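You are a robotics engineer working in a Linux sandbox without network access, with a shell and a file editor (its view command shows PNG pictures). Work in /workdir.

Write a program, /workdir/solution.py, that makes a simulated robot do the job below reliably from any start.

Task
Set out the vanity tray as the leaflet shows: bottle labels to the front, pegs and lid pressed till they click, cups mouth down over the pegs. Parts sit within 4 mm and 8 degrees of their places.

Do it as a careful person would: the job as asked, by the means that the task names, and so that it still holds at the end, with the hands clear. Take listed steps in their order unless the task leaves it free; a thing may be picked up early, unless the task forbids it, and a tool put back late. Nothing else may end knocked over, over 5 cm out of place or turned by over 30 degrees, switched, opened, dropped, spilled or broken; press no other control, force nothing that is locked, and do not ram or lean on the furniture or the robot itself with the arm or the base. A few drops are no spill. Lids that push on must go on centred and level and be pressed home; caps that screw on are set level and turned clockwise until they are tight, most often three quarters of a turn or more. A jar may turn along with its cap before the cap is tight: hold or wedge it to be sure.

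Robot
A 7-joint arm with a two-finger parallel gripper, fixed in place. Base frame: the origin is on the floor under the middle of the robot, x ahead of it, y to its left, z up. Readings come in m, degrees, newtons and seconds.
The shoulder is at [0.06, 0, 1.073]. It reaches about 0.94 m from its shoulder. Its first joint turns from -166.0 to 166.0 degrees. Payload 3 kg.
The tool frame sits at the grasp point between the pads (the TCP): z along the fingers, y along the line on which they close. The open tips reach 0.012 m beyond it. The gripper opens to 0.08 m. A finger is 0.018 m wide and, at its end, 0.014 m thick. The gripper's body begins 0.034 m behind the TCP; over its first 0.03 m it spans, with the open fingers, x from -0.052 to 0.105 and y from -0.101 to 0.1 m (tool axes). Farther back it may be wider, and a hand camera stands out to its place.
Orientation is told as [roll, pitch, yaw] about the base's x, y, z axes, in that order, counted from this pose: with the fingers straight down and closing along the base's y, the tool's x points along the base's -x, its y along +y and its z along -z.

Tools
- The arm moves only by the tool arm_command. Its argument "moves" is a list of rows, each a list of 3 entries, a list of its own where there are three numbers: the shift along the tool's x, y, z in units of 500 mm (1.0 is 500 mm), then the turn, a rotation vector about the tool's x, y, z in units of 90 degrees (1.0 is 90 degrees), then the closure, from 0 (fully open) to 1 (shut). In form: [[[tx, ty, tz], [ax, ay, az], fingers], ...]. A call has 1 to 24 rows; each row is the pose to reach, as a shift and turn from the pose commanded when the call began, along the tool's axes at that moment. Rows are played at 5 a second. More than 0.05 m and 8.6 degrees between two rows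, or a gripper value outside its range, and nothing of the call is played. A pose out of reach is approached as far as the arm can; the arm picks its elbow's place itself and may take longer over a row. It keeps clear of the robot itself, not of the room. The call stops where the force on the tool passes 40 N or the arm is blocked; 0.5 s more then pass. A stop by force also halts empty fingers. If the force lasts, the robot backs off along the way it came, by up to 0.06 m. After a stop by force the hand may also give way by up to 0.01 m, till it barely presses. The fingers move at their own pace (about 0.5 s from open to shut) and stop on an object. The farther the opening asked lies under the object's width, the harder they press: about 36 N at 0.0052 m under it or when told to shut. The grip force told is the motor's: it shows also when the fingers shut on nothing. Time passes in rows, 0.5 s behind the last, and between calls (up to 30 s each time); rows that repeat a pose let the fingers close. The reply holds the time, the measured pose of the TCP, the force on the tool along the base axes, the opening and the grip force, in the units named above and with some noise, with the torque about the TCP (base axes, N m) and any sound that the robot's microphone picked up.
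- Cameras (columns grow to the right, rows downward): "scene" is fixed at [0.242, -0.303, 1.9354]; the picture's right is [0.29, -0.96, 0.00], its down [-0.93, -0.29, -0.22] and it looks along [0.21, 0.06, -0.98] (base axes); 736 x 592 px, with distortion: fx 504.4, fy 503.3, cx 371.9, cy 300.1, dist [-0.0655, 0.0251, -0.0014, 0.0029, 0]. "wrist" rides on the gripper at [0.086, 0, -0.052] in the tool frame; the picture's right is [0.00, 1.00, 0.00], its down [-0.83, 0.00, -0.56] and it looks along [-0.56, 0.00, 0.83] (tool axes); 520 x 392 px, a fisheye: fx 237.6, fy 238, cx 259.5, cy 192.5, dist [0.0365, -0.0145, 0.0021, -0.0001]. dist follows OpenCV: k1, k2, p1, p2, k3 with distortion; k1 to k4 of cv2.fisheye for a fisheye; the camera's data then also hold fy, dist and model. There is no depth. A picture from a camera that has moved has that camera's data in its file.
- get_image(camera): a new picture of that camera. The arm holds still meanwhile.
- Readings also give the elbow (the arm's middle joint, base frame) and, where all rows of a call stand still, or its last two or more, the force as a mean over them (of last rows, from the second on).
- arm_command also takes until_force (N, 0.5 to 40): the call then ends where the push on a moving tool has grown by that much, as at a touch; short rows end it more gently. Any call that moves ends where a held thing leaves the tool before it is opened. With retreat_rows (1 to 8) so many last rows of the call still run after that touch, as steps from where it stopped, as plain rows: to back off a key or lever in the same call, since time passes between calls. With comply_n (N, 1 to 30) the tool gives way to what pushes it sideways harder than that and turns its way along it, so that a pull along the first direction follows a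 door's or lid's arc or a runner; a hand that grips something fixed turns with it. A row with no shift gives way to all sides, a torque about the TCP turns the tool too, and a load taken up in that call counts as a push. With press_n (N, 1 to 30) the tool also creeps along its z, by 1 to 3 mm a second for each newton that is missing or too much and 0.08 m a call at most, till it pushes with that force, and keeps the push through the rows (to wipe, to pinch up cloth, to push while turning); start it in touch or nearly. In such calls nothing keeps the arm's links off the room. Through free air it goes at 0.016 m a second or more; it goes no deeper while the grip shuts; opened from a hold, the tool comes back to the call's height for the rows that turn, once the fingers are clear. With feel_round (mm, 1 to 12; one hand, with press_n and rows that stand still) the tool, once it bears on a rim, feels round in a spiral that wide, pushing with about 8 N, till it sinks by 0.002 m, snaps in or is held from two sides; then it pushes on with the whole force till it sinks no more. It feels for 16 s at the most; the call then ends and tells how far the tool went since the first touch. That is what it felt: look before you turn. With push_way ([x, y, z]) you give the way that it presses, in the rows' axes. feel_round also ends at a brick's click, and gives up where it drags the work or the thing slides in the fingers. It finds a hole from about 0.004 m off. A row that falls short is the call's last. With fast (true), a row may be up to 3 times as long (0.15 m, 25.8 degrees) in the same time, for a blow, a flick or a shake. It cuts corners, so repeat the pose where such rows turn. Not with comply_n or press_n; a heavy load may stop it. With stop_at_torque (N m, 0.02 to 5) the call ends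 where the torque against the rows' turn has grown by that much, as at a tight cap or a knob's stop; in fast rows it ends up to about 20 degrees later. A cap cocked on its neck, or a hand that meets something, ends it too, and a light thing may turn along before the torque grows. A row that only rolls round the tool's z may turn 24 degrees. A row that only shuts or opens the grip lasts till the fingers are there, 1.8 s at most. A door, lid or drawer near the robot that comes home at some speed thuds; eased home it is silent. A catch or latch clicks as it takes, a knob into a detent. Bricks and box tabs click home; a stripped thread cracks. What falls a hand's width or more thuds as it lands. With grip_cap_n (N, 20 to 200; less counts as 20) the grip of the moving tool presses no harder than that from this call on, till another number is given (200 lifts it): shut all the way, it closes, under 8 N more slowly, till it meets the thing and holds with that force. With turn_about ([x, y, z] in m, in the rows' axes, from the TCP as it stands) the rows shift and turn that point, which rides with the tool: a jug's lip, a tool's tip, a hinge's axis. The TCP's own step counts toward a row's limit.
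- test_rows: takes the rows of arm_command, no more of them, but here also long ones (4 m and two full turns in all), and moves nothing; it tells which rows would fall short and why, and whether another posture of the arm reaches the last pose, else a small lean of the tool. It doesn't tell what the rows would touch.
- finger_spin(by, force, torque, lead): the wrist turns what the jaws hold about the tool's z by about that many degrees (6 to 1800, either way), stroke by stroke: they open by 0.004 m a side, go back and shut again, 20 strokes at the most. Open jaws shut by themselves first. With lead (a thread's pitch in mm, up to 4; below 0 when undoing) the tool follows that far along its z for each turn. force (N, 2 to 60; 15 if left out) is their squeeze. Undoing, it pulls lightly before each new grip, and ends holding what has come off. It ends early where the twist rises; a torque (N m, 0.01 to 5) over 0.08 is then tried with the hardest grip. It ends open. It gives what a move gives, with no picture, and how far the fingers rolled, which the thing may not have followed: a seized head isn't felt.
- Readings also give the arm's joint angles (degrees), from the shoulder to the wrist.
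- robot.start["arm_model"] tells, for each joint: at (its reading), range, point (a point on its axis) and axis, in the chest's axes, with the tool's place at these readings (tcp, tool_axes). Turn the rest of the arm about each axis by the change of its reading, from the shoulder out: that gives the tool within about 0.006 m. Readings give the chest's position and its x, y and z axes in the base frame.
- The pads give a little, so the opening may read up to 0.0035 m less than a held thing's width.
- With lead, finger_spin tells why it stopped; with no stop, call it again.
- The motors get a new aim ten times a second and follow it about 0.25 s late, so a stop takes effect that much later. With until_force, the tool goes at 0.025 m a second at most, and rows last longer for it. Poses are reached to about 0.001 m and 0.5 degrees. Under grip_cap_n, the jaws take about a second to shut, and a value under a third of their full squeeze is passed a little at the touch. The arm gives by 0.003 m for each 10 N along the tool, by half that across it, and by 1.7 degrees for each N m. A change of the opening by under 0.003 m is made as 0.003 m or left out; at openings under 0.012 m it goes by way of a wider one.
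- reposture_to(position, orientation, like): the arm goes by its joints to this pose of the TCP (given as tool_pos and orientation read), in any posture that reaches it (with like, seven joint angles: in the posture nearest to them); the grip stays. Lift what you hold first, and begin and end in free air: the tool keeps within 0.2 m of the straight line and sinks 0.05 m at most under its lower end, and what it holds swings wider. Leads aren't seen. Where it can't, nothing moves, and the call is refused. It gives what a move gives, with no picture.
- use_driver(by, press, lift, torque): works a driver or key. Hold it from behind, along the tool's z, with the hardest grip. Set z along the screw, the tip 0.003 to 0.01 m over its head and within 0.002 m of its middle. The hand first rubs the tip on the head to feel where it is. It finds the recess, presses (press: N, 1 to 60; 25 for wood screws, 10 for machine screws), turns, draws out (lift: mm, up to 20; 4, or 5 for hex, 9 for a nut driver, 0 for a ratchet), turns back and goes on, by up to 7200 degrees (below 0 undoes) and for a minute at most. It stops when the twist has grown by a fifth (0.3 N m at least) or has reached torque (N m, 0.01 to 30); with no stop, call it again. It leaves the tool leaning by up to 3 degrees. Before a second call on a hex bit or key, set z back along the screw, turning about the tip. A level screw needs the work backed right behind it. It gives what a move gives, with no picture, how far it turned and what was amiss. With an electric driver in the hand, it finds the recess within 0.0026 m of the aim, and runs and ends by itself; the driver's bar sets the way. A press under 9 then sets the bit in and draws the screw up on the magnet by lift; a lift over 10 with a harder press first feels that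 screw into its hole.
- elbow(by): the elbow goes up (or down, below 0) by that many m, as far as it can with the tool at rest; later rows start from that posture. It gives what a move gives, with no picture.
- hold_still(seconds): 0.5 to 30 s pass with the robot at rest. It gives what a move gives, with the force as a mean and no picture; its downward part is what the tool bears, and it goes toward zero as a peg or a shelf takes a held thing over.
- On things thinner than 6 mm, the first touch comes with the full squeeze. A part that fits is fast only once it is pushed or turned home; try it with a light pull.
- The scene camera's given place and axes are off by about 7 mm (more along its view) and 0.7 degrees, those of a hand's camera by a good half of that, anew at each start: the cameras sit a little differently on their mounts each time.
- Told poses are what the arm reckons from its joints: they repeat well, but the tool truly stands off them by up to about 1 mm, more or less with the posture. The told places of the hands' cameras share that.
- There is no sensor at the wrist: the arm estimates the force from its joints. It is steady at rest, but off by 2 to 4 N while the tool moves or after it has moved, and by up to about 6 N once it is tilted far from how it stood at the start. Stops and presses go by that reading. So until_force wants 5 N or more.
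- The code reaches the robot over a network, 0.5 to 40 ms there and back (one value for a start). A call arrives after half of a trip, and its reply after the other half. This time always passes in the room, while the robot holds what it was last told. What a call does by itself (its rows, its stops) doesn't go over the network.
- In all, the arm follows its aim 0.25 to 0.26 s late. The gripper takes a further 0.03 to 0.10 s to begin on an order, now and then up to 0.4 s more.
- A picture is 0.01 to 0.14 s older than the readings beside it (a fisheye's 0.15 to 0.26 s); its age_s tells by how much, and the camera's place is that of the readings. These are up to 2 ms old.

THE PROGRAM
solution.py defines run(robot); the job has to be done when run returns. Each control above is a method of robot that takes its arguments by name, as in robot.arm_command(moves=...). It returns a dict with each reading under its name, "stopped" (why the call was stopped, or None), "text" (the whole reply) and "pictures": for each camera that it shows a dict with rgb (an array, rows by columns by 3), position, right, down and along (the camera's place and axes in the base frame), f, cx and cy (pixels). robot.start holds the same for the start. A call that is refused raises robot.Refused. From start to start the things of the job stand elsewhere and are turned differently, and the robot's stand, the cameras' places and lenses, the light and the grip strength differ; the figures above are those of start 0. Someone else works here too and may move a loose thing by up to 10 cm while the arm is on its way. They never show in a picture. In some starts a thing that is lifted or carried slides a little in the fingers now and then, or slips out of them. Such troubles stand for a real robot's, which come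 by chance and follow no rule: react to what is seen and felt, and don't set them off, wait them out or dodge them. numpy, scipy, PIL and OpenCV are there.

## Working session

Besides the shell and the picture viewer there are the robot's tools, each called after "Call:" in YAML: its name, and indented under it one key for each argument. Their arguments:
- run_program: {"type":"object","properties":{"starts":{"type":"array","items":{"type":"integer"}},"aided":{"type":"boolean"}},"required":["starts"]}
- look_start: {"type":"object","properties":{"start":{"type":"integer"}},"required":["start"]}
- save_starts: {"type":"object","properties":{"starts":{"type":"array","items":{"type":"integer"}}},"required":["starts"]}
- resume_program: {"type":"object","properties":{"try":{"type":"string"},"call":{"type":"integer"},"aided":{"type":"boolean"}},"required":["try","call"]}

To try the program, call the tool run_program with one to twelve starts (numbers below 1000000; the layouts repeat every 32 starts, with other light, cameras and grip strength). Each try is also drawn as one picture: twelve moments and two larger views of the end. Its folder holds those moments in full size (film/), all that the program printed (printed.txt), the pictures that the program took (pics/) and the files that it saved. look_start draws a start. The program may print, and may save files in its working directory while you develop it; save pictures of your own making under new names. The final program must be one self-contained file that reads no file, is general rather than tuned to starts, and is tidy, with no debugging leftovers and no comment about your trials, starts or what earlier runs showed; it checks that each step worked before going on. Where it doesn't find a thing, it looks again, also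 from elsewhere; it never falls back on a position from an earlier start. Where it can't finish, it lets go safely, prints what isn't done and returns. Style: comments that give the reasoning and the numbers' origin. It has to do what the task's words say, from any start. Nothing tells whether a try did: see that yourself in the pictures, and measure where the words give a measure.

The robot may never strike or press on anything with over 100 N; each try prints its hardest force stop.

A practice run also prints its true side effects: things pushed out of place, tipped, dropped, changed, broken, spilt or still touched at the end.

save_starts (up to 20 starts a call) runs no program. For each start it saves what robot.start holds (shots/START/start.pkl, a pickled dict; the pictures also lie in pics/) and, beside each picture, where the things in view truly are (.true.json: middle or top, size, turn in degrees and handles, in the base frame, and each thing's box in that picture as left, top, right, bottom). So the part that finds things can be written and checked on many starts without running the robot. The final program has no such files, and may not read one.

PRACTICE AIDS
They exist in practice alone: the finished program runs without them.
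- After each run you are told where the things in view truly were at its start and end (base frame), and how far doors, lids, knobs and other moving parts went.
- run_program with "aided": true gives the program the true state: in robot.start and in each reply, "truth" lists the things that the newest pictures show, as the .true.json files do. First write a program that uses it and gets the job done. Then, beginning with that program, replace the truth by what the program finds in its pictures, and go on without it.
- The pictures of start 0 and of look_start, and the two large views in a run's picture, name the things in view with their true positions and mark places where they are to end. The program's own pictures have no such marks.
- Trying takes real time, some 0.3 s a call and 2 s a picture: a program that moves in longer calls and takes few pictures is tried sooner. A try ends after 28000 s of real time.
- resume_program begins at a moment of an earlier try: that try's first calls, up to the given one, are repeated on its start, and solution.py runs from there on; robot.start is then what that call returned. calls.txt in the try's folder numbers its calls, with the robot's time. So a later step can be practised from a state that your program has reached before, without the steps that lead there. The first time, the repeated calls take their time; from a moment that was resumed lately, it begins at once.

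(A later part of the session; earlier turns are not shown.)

```bash
cd /workdir; ls; wc -l src/*; cat runs/009_start0/notes.txt; ls runs/009_start0 runs/009_start0/pics | head -80
```

```text
dev
pics
runs
shots
solution.py
src
start0
tmp
  199 src/a_geom.py
  168 src/b_view.py
  203 src/c_parts.py
  225 src/d_find.py
  195 src/e_arm.py
  281 src/f_plan.py
  241 src/g_job.py
    4 src/z_run.py
 1516 total
left peg seat cost 0.1 width 16 angles [-15.  -0.   0.] call 37
  hover left peg rating 0.74 shift [ 0.1 -0.2  0. ] 0.0
  grip short -0.3 width 15.1 of 16 force 36.0
  closed support 0.72 n 19 [ 0.5  1.7 -0. ] [-0.1  0.   0. ]
  gauge support 0.85 n 28 [-0.2  0.1 -0.2] [-0.  -0.4 -0. ] foot [-0.  -0.6  0.2]
  host 0.67 [ 0.9 -1.1  0.2] error [-1.4  2.4 30.6]
  gauge support 0.86 n 18 [-0.4  0.1 -0.3] [ 0.  -0.2 -0. ] foot [-0.1 -0.6  0.3]
  host 0.79 [-0.1  0.2  0. ] error [ 0.8  2.1 10.2]
   touch stopped in row 4: the force on the tool changed by as much as was asked; the commanded pose now lies on the row's line, as far along as the tool got 8.7 [-1.8, -1.8, 2.3]
  lowered short 5.7 of 6
  felt stopped in row 3: it sank and bears again, or is held from two sides; the commanded pose is now the measured one clock: 108.4
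tool_pos: [0.5942, -0.3457, 0.797]
orientation: [-0.1, 0.7, -105.5]
ft_force: [-0.7, -1.4, 1.2]
mean force: [-1.71, -0.74, 9.28]
moment: [0.22, 0.04, 0.21]
width: 0.0151
gripper_force: 35.5
joint angles: [-23.4, 38.8, -9.9, 106.3, 11.6, 36.1, 64.9]
elbow: [0.2941, -0.117, 1.268]
joints allow a turn about the tool's z of: [80.0, -310.0]
the tool went since the first touch: [-0.0011, -0.0046, -0.0057]
chest position: [0.0001, -0.0001, 1.0729]
chest axes: [[1.0, 0.0, 0.0], [0.0, 1.0, 0.0], [0.0, 0.0, 1.0]]
heard: snap
stopped in row 3: it sank and bears again, or is held from two sides; the commanded pose is now the measured one
  now short 0.0
  check support 0.89 n 44 [-0.  -0.9  0.5] [ 0.7 -0.1  0. ]
right peg seat cost 0.8 width 16 angles [-45.   8.  -0.] call 52
  hover right peg rating 0.32 shift [ 1.2  0.4 -0. ] -0.0
  grip short 0.5 width 15.1 of 16 force 36.5
  closed support 0.46 n 21 [0.8 0.7 0. ] [-0.1  0.1  0. ]
  gauge support 0.86 n 30 [-0.4  0.2 -0.6] [-0.3  0.4  0. ] foot [ 0.4 -0.4  0.6]
  host 0.80 [ 0.  -0.2  0.3] error [ 1.5  2.6 30.5]
  gauge support 0.97 n 20 [-0.1 -0.   0.1] [ 0.1 -0.3 -0. ] foot [-0.3 -0.2 -0.1]
  host 0.73 [-0.  -0.2  0.4] error [0.4 2.2 8.7]
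   touch stopped in row 5: the force on the tool changed by as much as was asked; the commanded pose now lies on the row's line, as far along as the tool got 8.5 [0.0, -1.7, 1.1]
  lowered short 5.5 of 6
  felt None clock: 144.6
tool_pos: [0.5985, -0.4249, 0.8027]
orientation: [-0.1, -8.0, -134.4]
ft_force: [1.9, 1.3, 6.9]
mean force: [-0.91, -1.43, 7.88]
moment: [0.06, -0.16, 0.09]
width: 0.0151
gripper_force: 35.7
joint angles: [-17.8, 47.8, -22.3, 92.2, 12.2, 44.5, 92.1]
elbow: [0.3221, -0.117, 1.228]
joints allow a turn about the tool's z of: [40.0, -340.0]
the tool went since the first touch: [0.0008, -0.0032, -0.0021]
chest position: [0.0001, -0.0, 1.0729]
chest axes: [[1.0, 0.0, 0.0], [0.0, 1.0, -0.0001], [0.0, 0.0001, 1.0]]
  now short 3.5
  check support 0.31 n 40 [ 0.3  0.3 -1.6] [-0.3  0.1 -0. ]
left cup seat cost 0.8 width 56 angles [15. 16.  0.] call 67
  hover left cup rating 0.49 shift [ 1.6 -1.3  0.3] 0.0
  grip short -0.3 width 33.3 of 56 force 28.8
runs/009_start0:
calls.txt
film
film.png
log.pkl
notes.txt
pics
printed.txt
solution.py

runs/009_start0/pics:
000_scene.json
000_scene.png
000_wrist.json
000_wrist.png
006_wrist.json
006_wrist.png
010_wrist.json
010_wrist.png
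012_wrist.json
012_wrist.png
015_wrist.json
015_wrist.png
017_wrist.json
017_wrist.png
020_wrist.json
020_wrist.png
022_wrist.json
022_wrist.png
025_wrist.json
025_wrist.png
029_wrist.json
029_wrist.png
032_wrist.json
032_wrist.png
037_wrist.json
037_wrist.png
040_wrist.json
040_wrist.png
044_wrist.json
044_wrist.png
046_wrist.json
046_wrist.png
049_wrist.json
049_wrist.png
052_wrist.json
052_wrist.png
055_wrist.json
055_wrist.png
057_wrist.json
057_wrist.png
064_wrist.json
064_wrist.png
067_wrist.json
067_wrist.png
070_wrist.json
070_wrist.png
073_wrist.json
073_wrist.png
075_wrist.json
075_wrist.png
082_wrist.json
082_wrist.png
084_wrist.json
084_wrist.png
```

```bash
cd /workdir; cat src/a_geom.py src/b_view.py src/c_parts.py
```

```text
from dataclasses import dataclass
from functools import cache, cached_property

import cv2
import numpy as np
from scipy.ndimage import gaussian_filter1d, grey_closing
from scipy.spatial import ConvexHull, Delaunay
from scipy.spatial.transform import Rotation

MM = 1e-3
DEG = np.pi / 180
UP = np.array([0.0, 0.0, 1.0])


# ----------------------------------------------------------------------------------------------
# Poses, as 4 x 4 matrices
# ----------------------------------------------------------------------------------------------

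def pose(position=(0, 0, 0), axes=None):
    T = np.eye(4)
    T[:3, 3] = position
    if axes is not None:
        T[:3, :3] = axes
    return T


def rotation(vector):
    return cv2.Rodrigues(np.asarray(vector, float))[0]


def upright(x, y, z, yaw=0.0):
    return pose((x, y, z), rotation((0, 0, yaw)))


def inverse(T):
    return pose(-T[:3, :3].T @ T[:3, 3], T[:3, :3].T)


def transform(T, points):
    return np.asarray(points) @ T[:3, :3].T + T[:3, 3]


def shifted(T, shift):
    return pose(T[:3, 3] + shift, T[:3, :3])


def nudged(T, step, frame):
    """T after a small shift and turn (six numbers) in the axes, and about the origin, of frame."""
    return frame @ pose(step[:3], rotation(step[3:6])) @ inverse(frame) @ T


def yaw_of(T):
    return np.arctan2(T[1, 0] - T[0, 1], T[0, 0] + T[1, 1])


def lean_of(T):
    return np.arccos(np.clip(T[2, 2], -1, 1))


def wrap(angle, period=2 * np.pi):
    return (angle + period / 2) % period - period / 2


def unit(vectors):
    return vectors / (np.linalg.norm(vectors, axis=-1, keepdims=True) + 1e-12)


def gap(A, B):
    """Distance and angle between two poses."""
    turn = Rotation.from_matrix(A[:3, :3].T @ B[:3, :3])
    return np.linalg.norm(A[:3, 3] - B[:3, 3]), turn.magnitude()


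# ----------------------------------------------------------------------------------------------
# Shapes: convex solids (what hides and what collides) and edges (what a picture shows)
# ----------------------------------------------------------------------------------------------

def circle(radius, z, x=0.0, y=0.0, sides=32):
    angle = np.arange(sides) * 2 * np.pi / sides
    return np.stack([x + radius * np.cos(angle), y + radius * np.sin(angle), np.full(sides, z)], 1)


def rectangle(length, width, z, x=0.0, y=0.0):
    signs = np.array([[-1, -1, 0], [1, -1, 0], [1, 1, 0], [-1, 1, 0]])
    return signs * [length / 2, width / 2, 0] + [x, y, z]


class Shape:
    """A thing's form. It is built in millimetres and kept in metres, with z up from its foot."""

    def __init__(self):
        self.solids = []                # (corners, face planes) of each convex piece
        self.points = np.zeros((0, 3))  # samples on its fixed edges ...
        self.tangents = np.zeros((0, 3))
        self.hollow = np.zeros(0, bool)  # ... and whether they rim a hollow, which looks darker
        self.cones = []                 # round walls, whose outline depends on the viewpoint

    def solid(self, *rings):
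        corners = np.vstack(rings) * MM
        planes = np.unique(ConvexHull(corners).equations.round(6), axis=0)
        self.solids.append((corners, planes))
        return self

    def _edge(self, points, tangents, hollow):
        self.points = np.vstack([self.points, points * MM])
        self.tangents = np.vstack([self.tangents, unit(tangents)])
        self.hollow = np.append(self.hollow, np.full(len(points), hollow))
        return self

    def line(self, a, b, hollow=False, spare=2.5, spacing=3.0):
        """A straight edge. Its ends are spared, since corners are rounded and blurred."""
        a, b = np.array(a, float), np.array(b, float)
        length = np.linalg.norm(b - a)
        if length <= 2 * spare:
            return self
        along = np.linspace(spare, length - spare, int(np.clip(length / spacing, 2, 30)))
        return self._edge(a + np.outer(along / length, b - a), np.tile(b - a, (len(along), 1)), hollow)

    def outline(self, corners, **style):
        for a, b in zip(corners, np.roll(corners, -1, 0)):
            self.line(a, b, **style)
        return self

    def ring(self, radius, z, x=0.0, y=0.0, hollow=False):
        points = circle(radius, z, x, y, int(np.clip(2.2 * radius, 16, 56)))
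        return self._edge(points, np.cross(UP, points - [x, y, z]), hollow)

    def box(self, length, width, height, foot=0.0, spare=2.5):
        low, high = rectangle(length, width, foot), rectangle(length, width, height)
        for a, b in zip(low, high):
            self.line(a, b, spare=spare)
        return self.solid(low, high).outline(low, spare=spare).outline(high, spare=spare)

    def lathe(self, profile, rings=()):
        """A turned body through the given (radius, height) pairs; rings are its visible creases."""
        for (r0, z0), (r1, z1) in zip(profile, profile[1:]):
            if z1 > z0:
                self.solid(circle(r0, z0, sides=20), circle(r1, z1, sides=20))
                if z1 - z0 > 6:
                    self.cones.append(np.array([r0, z0, r1, z1]) * MM)
        for radius, z in rings:
            self.ring(radius, z)
        return self

    def edges(self, eye):
        """Edge samples (points, tangents, hollow) as seen from eye, all in the shape's own frame."""
        points, tangents = [self.points], [self.tangents]
        bearing, reach = np.arctan2(eye[1], eye[0]), np.hypot(eye[0], eye[1])
        for r0, z0, r1, z1 in self.cones:
            # Sight lines graze a cone where cos(angle) = its radius at eye level / the eye's reach.
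            level = r0 + (r1 - r0) * (eye[2] - z0) / (z1 - z0)
            if abs(level) < 0.95 * reach:
                share = np.linspace(0.08, 0.92, int(np.clip((z1 - z0) / (3 * MM), 3, 24)))[:, None]
                for angle in bearing + np.arccos(level / reach) * np.array([-1, 1]):
                    out = np.array([np.cos(angle), np.sin(angle), 0])
                    a, b = r0 * out + z0 * UP, r1 * out + z1 * UP
                    points.append(a + share * (b - a))
                    tangents.append(np.tile(unit(b - a), (len(share), 1)))
        points = np.vstack(points)
        return points, np.vstack(tangents), np.pad(self.hollow, (0, len(points) - len(self.hollow)))

    def entry(self, starts, ends, grow):
        """The share of each segment at which it enters the shape, grown by so much (else inf)."""
        starts = np.broadcast_to(starts, ends.shape)
        span = ends - starts
        way = unit(span)
        first = np.full(len(ends), np.inf)
        for corners, planes in self.solids:
            middle = corners.mean(0)
            size = np.linalg.norm(corners - middle, axis=1).max() + abs(grow)
            to_middle = middle - starts
            passing = (to_middle ** 2).sum(1) - (to_middle * way).sum(1) ** 2
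            near = np.flatnonzero(passing < size ** 2)
            if len(near):
                rate = span[near] @ planes[:, :3].T
                room = grow - planes[:, 3] - starts[near] @ planes[:, :3].T
                cut = room / np.where(rate == 0, 1e-12, rate)
                enter = np.maximum(np.where(rate < 0, cut, 0).max(1), 0)
                leave = np.minimum(np.where(rate >= 0, cut, 1).min(1), 1)
                first[near] = np.minimum(first[near], np.where(enter < leave, enter, np.inf))
        return first

    def hides(self, eye, points, grow):
        return np.isfinite(self.entry(eye, points, grow))

    def corners(self):
        return np.vstack([corners for corners, _ in self.solids])

    @cache
    def skin(self, spacing):
        """Points all over the surface, about so far apart."""
        points = []
        for corners, _ in self.solids:
            for a, b, c in corners[ConvexHull(corners).simplices]:
                n = int(max(np.linalg.norm([a - b, b - c, c - a], axis=1)) / spacing) + 1
                i, j = np.array([(i, j) for i in range(n + 1) for j in range(n + 1 - i)]).T / n
                points.append(a + np.outer(i, b - a) + np.outer(j, c - a))
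        points = np.vstack([self.corners()] + points)
        return points[np.unique(np.round(points / spacing), axis=0, return_index=True)[1]]


# ----------------------------------------------------------------------------------------------
# Pictures, and fitting shapes to their edges
# ----------------------------------------------------------------------------------------------

class View:
    """One picture with its lens and its camera's pose."""

    def __init__(self, picture):
        self.rgb = picture["rgb"].astype(np.float32)
        self.smooth = cv2.GaussianBlur(self.rgb, (0, 0), 0.6)
        axes = np.array([picture["right"], picture["down"], picture["along"]], float).T
        self.told = pose(picture["position"], Rotation.from_matrix(axes).as_matrix())
        self.camera = self.told         # the true pose, once the mount's error is known
        self.focal = np.array([picture["f"], picture.get("fy", picture["f"])])
        self.centre = np.array([picture["cx"], picture["cy"]])
        self.lens = picture["dist"]
        self.fisheye = picture["model"] == "fisheye"
        # The brightest fifth of any picture of the work is the white counter.
        some = self.smooth[::4, ::4].reshape(-1, 3)
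        self.white = np.median(some[some.sum(1) >= np.percentile(some.sum(1), 80)], 0)
        self.tool = None                # a hand picture: where the tool was ...
        self.own = []                   # ... and the (shape, pose) pairs of the robot in the way

    @property
    def eye(self):
        return self.camera[:3, 3]

    def pixels(self, local):
        """Pixels of points given in the camera's frame, and whether they are in the picture."""
        x, y, z = local[..., 0], local[..., 1], local[..., 2]
        off_axis = np.sqrt(x * x + y * y) + 1e-9
        angle = np.arctan2(off_axis, z)
        if self.fisheye:
            k, a2 = self.lens, angle * angle
            scale = angle * (1 + a2 * (k[0] + a2 * (k[1] + a2 * (k[2] + a2 * k[3])))) / off_axis
            u, v = x * scale, y * scale
        else:
            k1, k2, p1, p2, k3 = self.lens
            x, y = x / np.maximum(z, 0.01), y / np.maximum(z, 0.01)
            r2 = x * x + y * y
            scale = 1 + r2 * (k1 + r2 * (k2 + r2 * k3))
            u = x * scale + 2 * p1 * x * y + p2 * (r2 + 2 * x * x)
            v = y * scale + 2 * p2 * x * y + p1 * (r2 + 2 * y * y)
        u, v = u * self.focal[0] + self.centre[0], v * self.focal[1] + self.centre[1]
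        rows, columns = self.rgb.shape[:2]
        # The fisheye's picture is a disc that goes black a little beyond 59 degrees.
        inside = (u > 3) & (v > 3) & (u < columns - 4) & (v < rows - 4) & (angle < 59 * DEG)
        return np.stack([u, v], -1), inside

    def project(self, points):
        return self.pixels(transform(inverse(self.camera), points))

    def sample(self, pixels, image=None, method=cv2.INTER_LINEAR):
        image = self.smooth if image is None else image
        if pixels.size == 0:
            return np.zeros(pixels.shape[:-1] + image.shape[2:], np.float32)
        grid = pixels.reshape(len(pixels), -1, 2).astype(np.float32)
        values = cv2.remap(image, grid, None, method, borderMode=cv2.BORDER_REPLICATE)
        return values.reshape(pixels.shape[:-1] + image.shape[2:])

    def tint(self, rgb):
        """log(R/G), log(B/G) and log(brightness), all against the counter: free of cast and light."""
        level = np.log((np.maximum(rgb, 0) + 6) / (self.white + 6))     # 6 damps the grain in the dark
        return np.stack([level[..., 0] - level[..., 1], level[..., 2] - level[..., 1], level.max(-1)], -1)

    def clear(self, points, others=()):
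        """Which points are in the picture with neither the robot nor the other things before them."""
        seen = self.project(points)[1]
        for shape, T, grow in [(s, T, 2 * MM) for s, T in self.own] + [(s, T, MM) for s, T in others]:
            back, index = inverse(T), np.flatnonzero(seen)
            seen[index] = ~shape.hides(transform(back, self.eye), transform(back, points[index]), grow)
        return seen

    def visible_edges(self, shape, T, others=()):
        """The shape's edge samples that show: own points, pixels, normals in the picture, hollow."""
        eye = transform(inverse(T), self.eye)
        points, tangents, hollow = shape.edges(eye)
        keep = ~shape.hides(eye, points, -0.4 * MM)
        keep[keep] = self.clear(transform(T, points[keep]), others)
        points, tangents, hollow = points[keep], tangents[keep], hollow[keep]
        pixels = self.project(transform(T, points))[0]
        along = unit(self.project(transform(T, points + 0.5 * MM * tangents))[0] - pixels)
        # Rims run anticlockwise seen from above, so this normal points out of the hollow.
        return points, pixels, along[:, ::-1] * [-1, 1], hollow

    def steps(self, pixels, normals, hollow, reach):
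        """Seeks a step in colour within reach of each pixel, along its normal: (offset, strength).

        Strength runs from 0 (no more than grain) to 1 (a clear edge)."""
        across = np.arange(-reach - 1, reach + 1.01, 0.5)
        along = normals[:, ::-1] * [1, -1]
        grid = (pixels[:, None, None] + across[:, None, None] * normals[:, None, None]
                + np.array([-1.5, 0, 1.5])[:, None] * along[:, None, None])
        profile = self.sample(grid, method=cv2.INTER_CUBIC).mean(2)
        slope = profile[:, 2:] - profile[:, :-2]
        size = np.where(hollow[:, None], slope.mean(2), np.sqrt((slope ** 2).mean(2)))
        before, middle, after = size[:, :-2], size[:, 1:-1], size[:, 2:]
        places = across[2:-2]
        merit = np.sqrt(np.maximum(middle, 0)) * np.exp(-0.5 * (places / reach) ** 2)
        merit *= (middle >= before) & (middle > after)
        best = (np.arange(len(pixels)), merit.argmax(1))
        bend = np.minimum(before[best] - 2 * middle[best] + after[best], -1e-6)
        offset = places[best[1]] + np.clip(0.25 * (before[best] - after[best]) / bend, -0.25, 0.25)
        # The grain makes slopes of up to about 1.5 grey levels a pixel.
        strength = np.clip((middle[best] - 1.5) / 4, 0, 1) * (merit[best] > 0)
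        return offset, strength


@dataclass
class Fit:
    step: np.ndarray      # the numbers that were sought
    spread: np.ndarray    # their standard deviations
    support: float        # the share of the visible edges that the pictures confirm
    count: int            # the number of visible edge samples


def fit_edges(shape, placing, sigma, reaches, others=()):
    """Finds the numbers that lay the shape's edges on those in the pictures.

    placing(numbers) gives a (view, camera pose, shape pose) for each picture; sigma tells how far
    each number may be from zero; reaches are the search widths in pixels, one for each round."""
    sigma = np.array(sigma, float)
    free = np.flatnonzero(sigma > 0)
    step = np.zeros(len(sigma))
    for reach in reaches:
        matches, strengths = [], []
        for view, camera, T in placing(step):
            # Seen from a camera that has moved, the shape is as if it had moved the other way.
            points, pixels, normals, hollow = view.visible_edges(
                shape, view.camera @ inverse(camera) @ T, others)
            offset, strength = view.steps(pixels, normals, hollow, reach)
            matches.append((points, normals, (pixels * normals).sum(1) + offset))
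            strengths.append(strength)
        strength = np.concatenate(strengths)

        def misses(numbers):
            return np.concatenate([
                (view.pixels(transform(inverse(camera) @ T, points))[0] * normals).sum(1) - found
                for (view, camera, T), (points, normals, found) in zip(placing(numbers), matches)])

        miss = misses(step)
        probes = np.diag(0.01 * sigma)[free]
        jacobian = np.stack([(misses(step + probe) - miss) / 0.01 for probe in probes], 1)
        change = np.zeros(len(free))
        for width in np.geomspace(0.6 * reach, max(0.2 * reach, 0.45), 6):
            weight = strength / (1 + ((miss + jacobian @ change) / width) ** 2) ** 2
            # Neighbouring samples err alike, so each counts as if it were 1 pixel uncertain.
            normal = jacobian.T @ (jacobian * weight[:, None]) + np.eye(len(free))
            change = -np.linalg.solve(normal, jacobian.T @ (weight * miss) + step[free] / sigma[free])
        step[free] += change * sigma[free]
    spread = np.zeros(len(sigma))
    spread[free] = np.sqrt(np.diag(np.linalg.inv(normal))) * sigma[free]
    agree = strength * (np.abs(miss + jacobian @ change) < 0.8)
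    return Fit(step, spread, agree.sum() / max(len(agree), 1), len(agree))


def fit_pose(shape, T, views, sigma, reaches, others=(), frame=None):
    """Refines a shape's pose; sigma is for shifts and turns in frame (else level, at its foot)."""
    frame = pose(T[:3, 3]) if frame is None else frame

    def placing(step):
        moved = nudged(T, step, frame)
        return [(view, view.camera, moved) for view in views]

    fit = fit_edges(shape, placing, sigma, reaches, others)
    return nudged(T, fit.step, frame), fit


# ----------------------------------------------------------------------------------------------
# The set. Sizes (mm) and colours were measured on the parts; fronts are towards their own -y.
# ----------------------------------------------------------------------------------------------

COUNTER = 0.74          # the counter's nominal height; the calibration measures it anew
TRAY_TOP, TRAY_FLOOR = 20, 10
CADDY_TOP, CELL_FLOOR = 62, 4
DISH_FLOOR = 16
PEG_X = (93.8, 174.4)
BOTTLE_X = (-84.1, -39.1, 5.9, 50.9)
BACK_ROW, FRONT_ROW, SLOT = 40.1, -49.7, (144.1, -54.6)
# The caddy's cells: x, y, length, width.
CELLS = {"yellow carton": (-22.7, -13, 42, 18.5), "pink carton": (22.7, -13, 42, 18.5),
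         "teal kit": (-31, 12.5, 28, 19.3), "comb": (0, 12.5, 28, 15.5),
         "orange kit": (31, 12.5, 28, 19.3)}


def tray_shape():
    shape = Shape().solid(rectangle(440, 180, 0), rectangle(440, 180, TRAY_TOP))
    shape.outline(rectangle(438, 179, TRAY_TOP - 0.7), spare=12, spacing=12)
    rounds = [(30, -174, BACK_ROW), (25, 22.9, BACK_ROW)] + [(38.6, x, BACK_ROW) for x in PEG_X]
    for radius, x, y in rounds + [(15, x, FRONT_ROW) for x in BOTTLE_X]:
        shape.ring(radius, TRAY_TOP, x, y, hollow=True)
    for length, width, x, y in [(102.2, 60.2, -74, BACK_ROW), (84.2, 58.2, -164, FRONT_ROW),
                                (62, 4.7, *SLOT)]:
        shape.outline(rectangle(length, width, TRAY_TOP, x, y), hollow=True, spacing=4)
    return shape


def caddy_shape():
    shape = Shape().box(98.4, 56.6, CADDY_TOP)      # as it looks: its edges are rounded
    for x, y, length, width in CELLS.values():
        shape.outline(rectangle(length, width, CADDY_TOP, x, y), hollow=True)
    return shape


def rack_shape():
    shape = Shape().box(309, 49, 35, spare=5)
    for x in (-45, 12):                             # two cells that stay empty
        shape.outline(rectangle(41.5, 17.5, 35, x), hollow=True)
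    return shape


def on_leaflet(*places):
    """Points of the sheet, which leans back by 30 degrees, from their x and their way up it."""
    return np.array([(x, up * np.cos(60 * DEG), 6.6 + up * np.sin(60 * DEG)) for x, up in places])


def leaflet_shape():
    face = on_leaflet((-210, 0), (210, 0), (210, 300), (-210, 300))
    return Shape().solid(face, rectangle(420, 170, 0, y=83)).outline(face, spacing=12)


def dispenser_shape():
    shape = Shape().lathe([(28.8, 0), (28.8, 115), (25, 127), (16, 138), (16, 152.5), (4, 152.5),
                           (4, 179), (11.7, 179), (11.7, 189.5)],
                          [(28.8, 1), (16, 152.5), (11.7, 179), (11.7, 189.5)])
    shape.solid(rectangle(6, 27, 183, y=-23), rectangle(6, 27, 188, y=-23))     # the spout
    for x in (-3, 3):
        shape.line((x, -12, 186.5), (x, -35, 186.5), spacing=1.5)
    return shape


def dish_shape():
    shape = Shape().solid(rectangle(82, 56, 0), rectangle(82, 56, DISH_FLOOR))
    for length, width, x, y in [(9, 56, -36.5, 0), (9, 56, 36.5, 0), (82, 9, 0, -23.5), (82, 9, 0, 23.5)]:
        shape.solid(rectangle(length, width, DISH_FLOOR, x, y), rectangle(length, width, 22, x, y))
    for length, width, z in [(82, 56, 0), (81.5, 55.5, 21.5), (65, 39, 21)]:
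        shape.outline(rectangle(length, width, z), spare=6)
    return shape


@dataclass
class Hold:
    """A way to take a part from above. At yaw 0 the fingers close along its y, the camera at -x."""
    width: float            # of the part between the pads
    tips: float             # how low the finger tips go on it
    yaws: tuple = tuple(range(0, 360, 15))
    x: float = 0
    slack: float = 0        # how far the hand may also be off that place, along the pads
    spare: float = 6        # between each open pad and the part
    cost: float = 0
    final: bool = True      # fit for seating the part, not only for setting it aside
    tilts: tuple = (0, 8, -8, 16, -16, 24, -24, 32, -32, 40, -40, 48, -48, 56, -56)


ACROSS, LENGTHWISE = (0, 180), (90, 270)


@dataclass(eq=False)
class Kind:
    """What all parts of one sort share."""
    shape: Shape
    period: float           # the turn (degrees) after which its form is the same; 0 if it is round
    core: list              # inner points at which its colour shows from above
    holds: list = ()
    stands: bool = True     # whether it can be set aside on the bare counter


def along_x(z, *places):
    return [(x, 0, z) for x in places]


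def round_z(radius, z):
    return circle(radius, z, sides=4).tolist()


def turned(profile, rings):
    return Shape().lathe(profile, rings)


TRAY = Kind(tray_shape(), 360, [])
LEAFLET = Kind(leaflet_shape(), 360,        # its colour is that of its darkest pictures
               on_leaflet((100, 36), (145, 36), (190, 36), (-15, 29), (55, 20), (-160, 136)))
RACK = Kind(rack_shape(), 360, along_x(34, -148, -74, -16, 148))
BLOCK = Kind(Shape().box(99.5, 39.5, 20), 180, along_x(20, -42, 0, 42))
PEG = Kind(turned([(4.5, 0), (4.5, 6), (8, 6), (8, 58), (5.5, 61)], [(8, 6), (8, 58)]), 0,
           along_x(52, -3, 3), [Hold(16, 42, slack=6)], stands=False)
CUP = Kind(turned([(36, 0), (36, 4), (35, 4), (25.7, 85)], [(25.7, 85), (34, 12)]), 0,
           round_z(14, 84), [Hold(56, 66, slack=6, spare=7)])
JAR = Kind(turned([(23.6, 0), (23.6, 55)], [(23.6, 0), (23.6, 55)]), 0, round_z(22, 54),
           [Hold(48, 37, slack=6), Hold(48, 44, cost=0.5)])
LID = Kind(turned([(20.5, 0), (20.5, 6), (23.8, 6), (23.8, 10.8), (8, 10.8), (8, 24.5)],
                  [(23.8, 10.8), (23.8, 6), (8, 24.5)]), 0, round_z(15, 10), [Hold(16, 12.5)])
CADDY = Kind(caddy_shape(), 360, along_x(CADDY_TOP - 1, -47, -15, 15, 47),
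             [Hold(58, 44, ACROSS, slack=20), Hold(58, 52, ACROSS, slack=20, cost=1),
              Hold(58, 44, ACROSS, slack=42, cost=2, final=False)])
CARTON = Kind(Shape().box(39.8, 16, 100), 180, along_x(100, -12, 0, 12),
              [Hold(16, 80, ACROSS, slack=12), Hold(40, 80, LENGTHWISE, cost=1),
               Hold(16, 90, ACROSS, slack=18, cost=2, final=False), Hold(40, 90, LENGTHWISE, slack=6, cost=2, final=False)])
KIT = Kind(Shape().box(26, 17, 190), 180, along_x(190, -6, 6), [Hold(17, 168, ACROSS)], stands=False)
COMB = Kind(Shape().box(26, 13, 150), 180, along_x(120, -6, 6), [Hold(13, 131, ACROSS)], stands=False)
DISPENSER = Kind(dispenser_shape(), 360, round_z(8, 152) + round_z(5, 188),
                 [Hold(23.4, 174, LENGTHWISE), Hold(23.4, 174, (70, 110, 250, 290), cost=0.5)])
DISH = Kind(dish_shape(), 180, along_x(22, -37, -15, 15, 37),
            [Hold(9, 17, LENGTHWISE, x, slack=7, tilts=(0, 8, -8, 16, -16)) for x in (-36.5, 36.5)] + [Hold(56, 8, ACROSS, slack=22)])
SOAP = Kind(Shape().box(54, 34, 20, spare=5), 180, along_x(20, -16, 0, 16),
            [Hold(54, 8, LENGTHWISE, slack=7), Hold(34, 8, ACROSS, slack=15)])
# A bottle is seated with the camera before its label, so that the label's way can be measured.
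BOTTLE = Kind(turned([(13.7, 0), (13.7, 62.5), (10, 66), (10, 83.3)],
                     [(13.7, 0.5), (13.7, 62.5), (10, 83.3)]), 0, round_z(3, 82),
              [Hold(20, 68, (90,), spare=4), Hold(20, 68, (75, 105), spare=4, cost=0.5),
               Hold(20, 68, (60, 120), spare=4, cost=2), Hold(20, 68, final=False)])
SIGN = Kind(Shape().box(60, 3, 80), 180, along_x(74, -18, 0, 18), [Hold(3, 62, ACROSS)], stands=False)


@dataclass(eq=False)
class Thing:
    name: str
    kind: Kind
    colour: tuple = None    # as View.tint gives it
    home: tuple = None      # a part that comes in a holder: the holder's name, and x and z in it
    seat: tuple = None      # what it goes into: that thing's name, and x, y and z of its foot there
    depth: float = 10       # how far its foot goes under the rim of its seat
    turns: tuple = (0,)     # the ways (degrees) that it may face in its seat
    clicks: bool = False
    pose: np.ndarray = None
    seated: bool = False
    failed: tuple = ()      # the grips that the arm turned out not to manage
    label: np.ndarray = 0   # a bottle: the misfit of each turn of its label, from all pictures so far


WHITE = (0, 0, 0.05)


def make_things():
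    """The furniture, and then the parts in the leaflet's order."""
    any_way, either = tuple(range(0, 360, 15)), (0, 180)

    def on_tray(x, y, z=TRAY_FLOOR):
        return "tray", x, y, z

    def in_caddy(name, kind, colour, home=None):
        return Thing(name, kind, colour, home and ("rack", home, 5),
                     ("caddy", *CELLS[name][:2], CELL_FLOOR), CADDY_TOP - CELL_FLOOR, either)

    sides = list(zip(("left", "right"), (-25, 25), PEG_X))
    bottles = [("shampoo", (0.39, -0.57, 0)), ("conditioner", WHITE),
               ("shower gel", (-0.41, -0.35, -0.27)), ("body lotion", (-0.36, 0.38, -0.12))]
    return {thing.name: thing for thing in [
        Thing("tray", TRAY), Thing("leaflet", LEAFLET, (0.03, -0.04, -1.0)),
        Thing("rack", RACK, (0.23, -0.38, -0.36)), Thing("peg block", BLOCK, (0.21, -0.28, -0.35)),
        *[Thing(f"{side} peg", PEG, (0.2, -0.95, -0.45), ("peg block", home, 14),
                on_tray(x, BACK_ROW, 4), 6, any_way, clicks=True) for side, home, x in sides],
        *[Thing(f"{side} cup", CUP, WHITE, seat=on_tray(x, BACK_ROW), turns=any_way)
          for side, _, x in sides],
        Thing("jar", JAR, (-0.1, -0.05, -0.6), seat=on_tray(22.9, BACK_ROW), turns=any_way),
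        Thing("lid", LID, (0.2, -0.25, -0.26), None, ("jar", 0, 0, 49), 6, any_way, clicks=True),
        Thing("caddy", CADDY, (0.01, 0, -1.6), seat=on_tray(-74, BACK_ROW)),
        in_caddy("yellow carton", CARTON, (0.09, -1.0, -0.1)),
        in_caddy("pink carton", CARTON, (0.29, 0.05, -0.1)),
        # With both kits beside it, in the rack or in the caddy, the hand can't get down to the comb.
        in_caddy("orange kit", KIT, (0.45, -0.73, -0.05), home=51),
        in_caddy("comb", COMB, (-0.04, -0.08, -0.6), home=85),
        in_caddy("teal kit", KIT, (-0.83, 0.12, -0.27), home=125),
        Thing("dispenser", DISPENSER, (0.04, -0.06, -1.9), seat=on_tray(-174, BACK_ROW)),
        Thing("dish", DISH, WHITE, seat=on_tray(-164, FRONT_ROW), turns=either),
        Thing("soap", SOAP, (0.15, 0.31, -0.08), None, ("dish", 0, 0, DISH_FLOOR), 22 - DISH_FLOOR, either),
        *[Thing(name, BOTTLE, colour, seat=on_tray(x, FRONT_ROW))
          for (name, colour), x in zip(bottles, BOTTLE_X)],
        Thing("sign", SIGN, (0.04, -0.09, -0.2), ("rack", -112, 5), on_tray(*SLOT))]}
```

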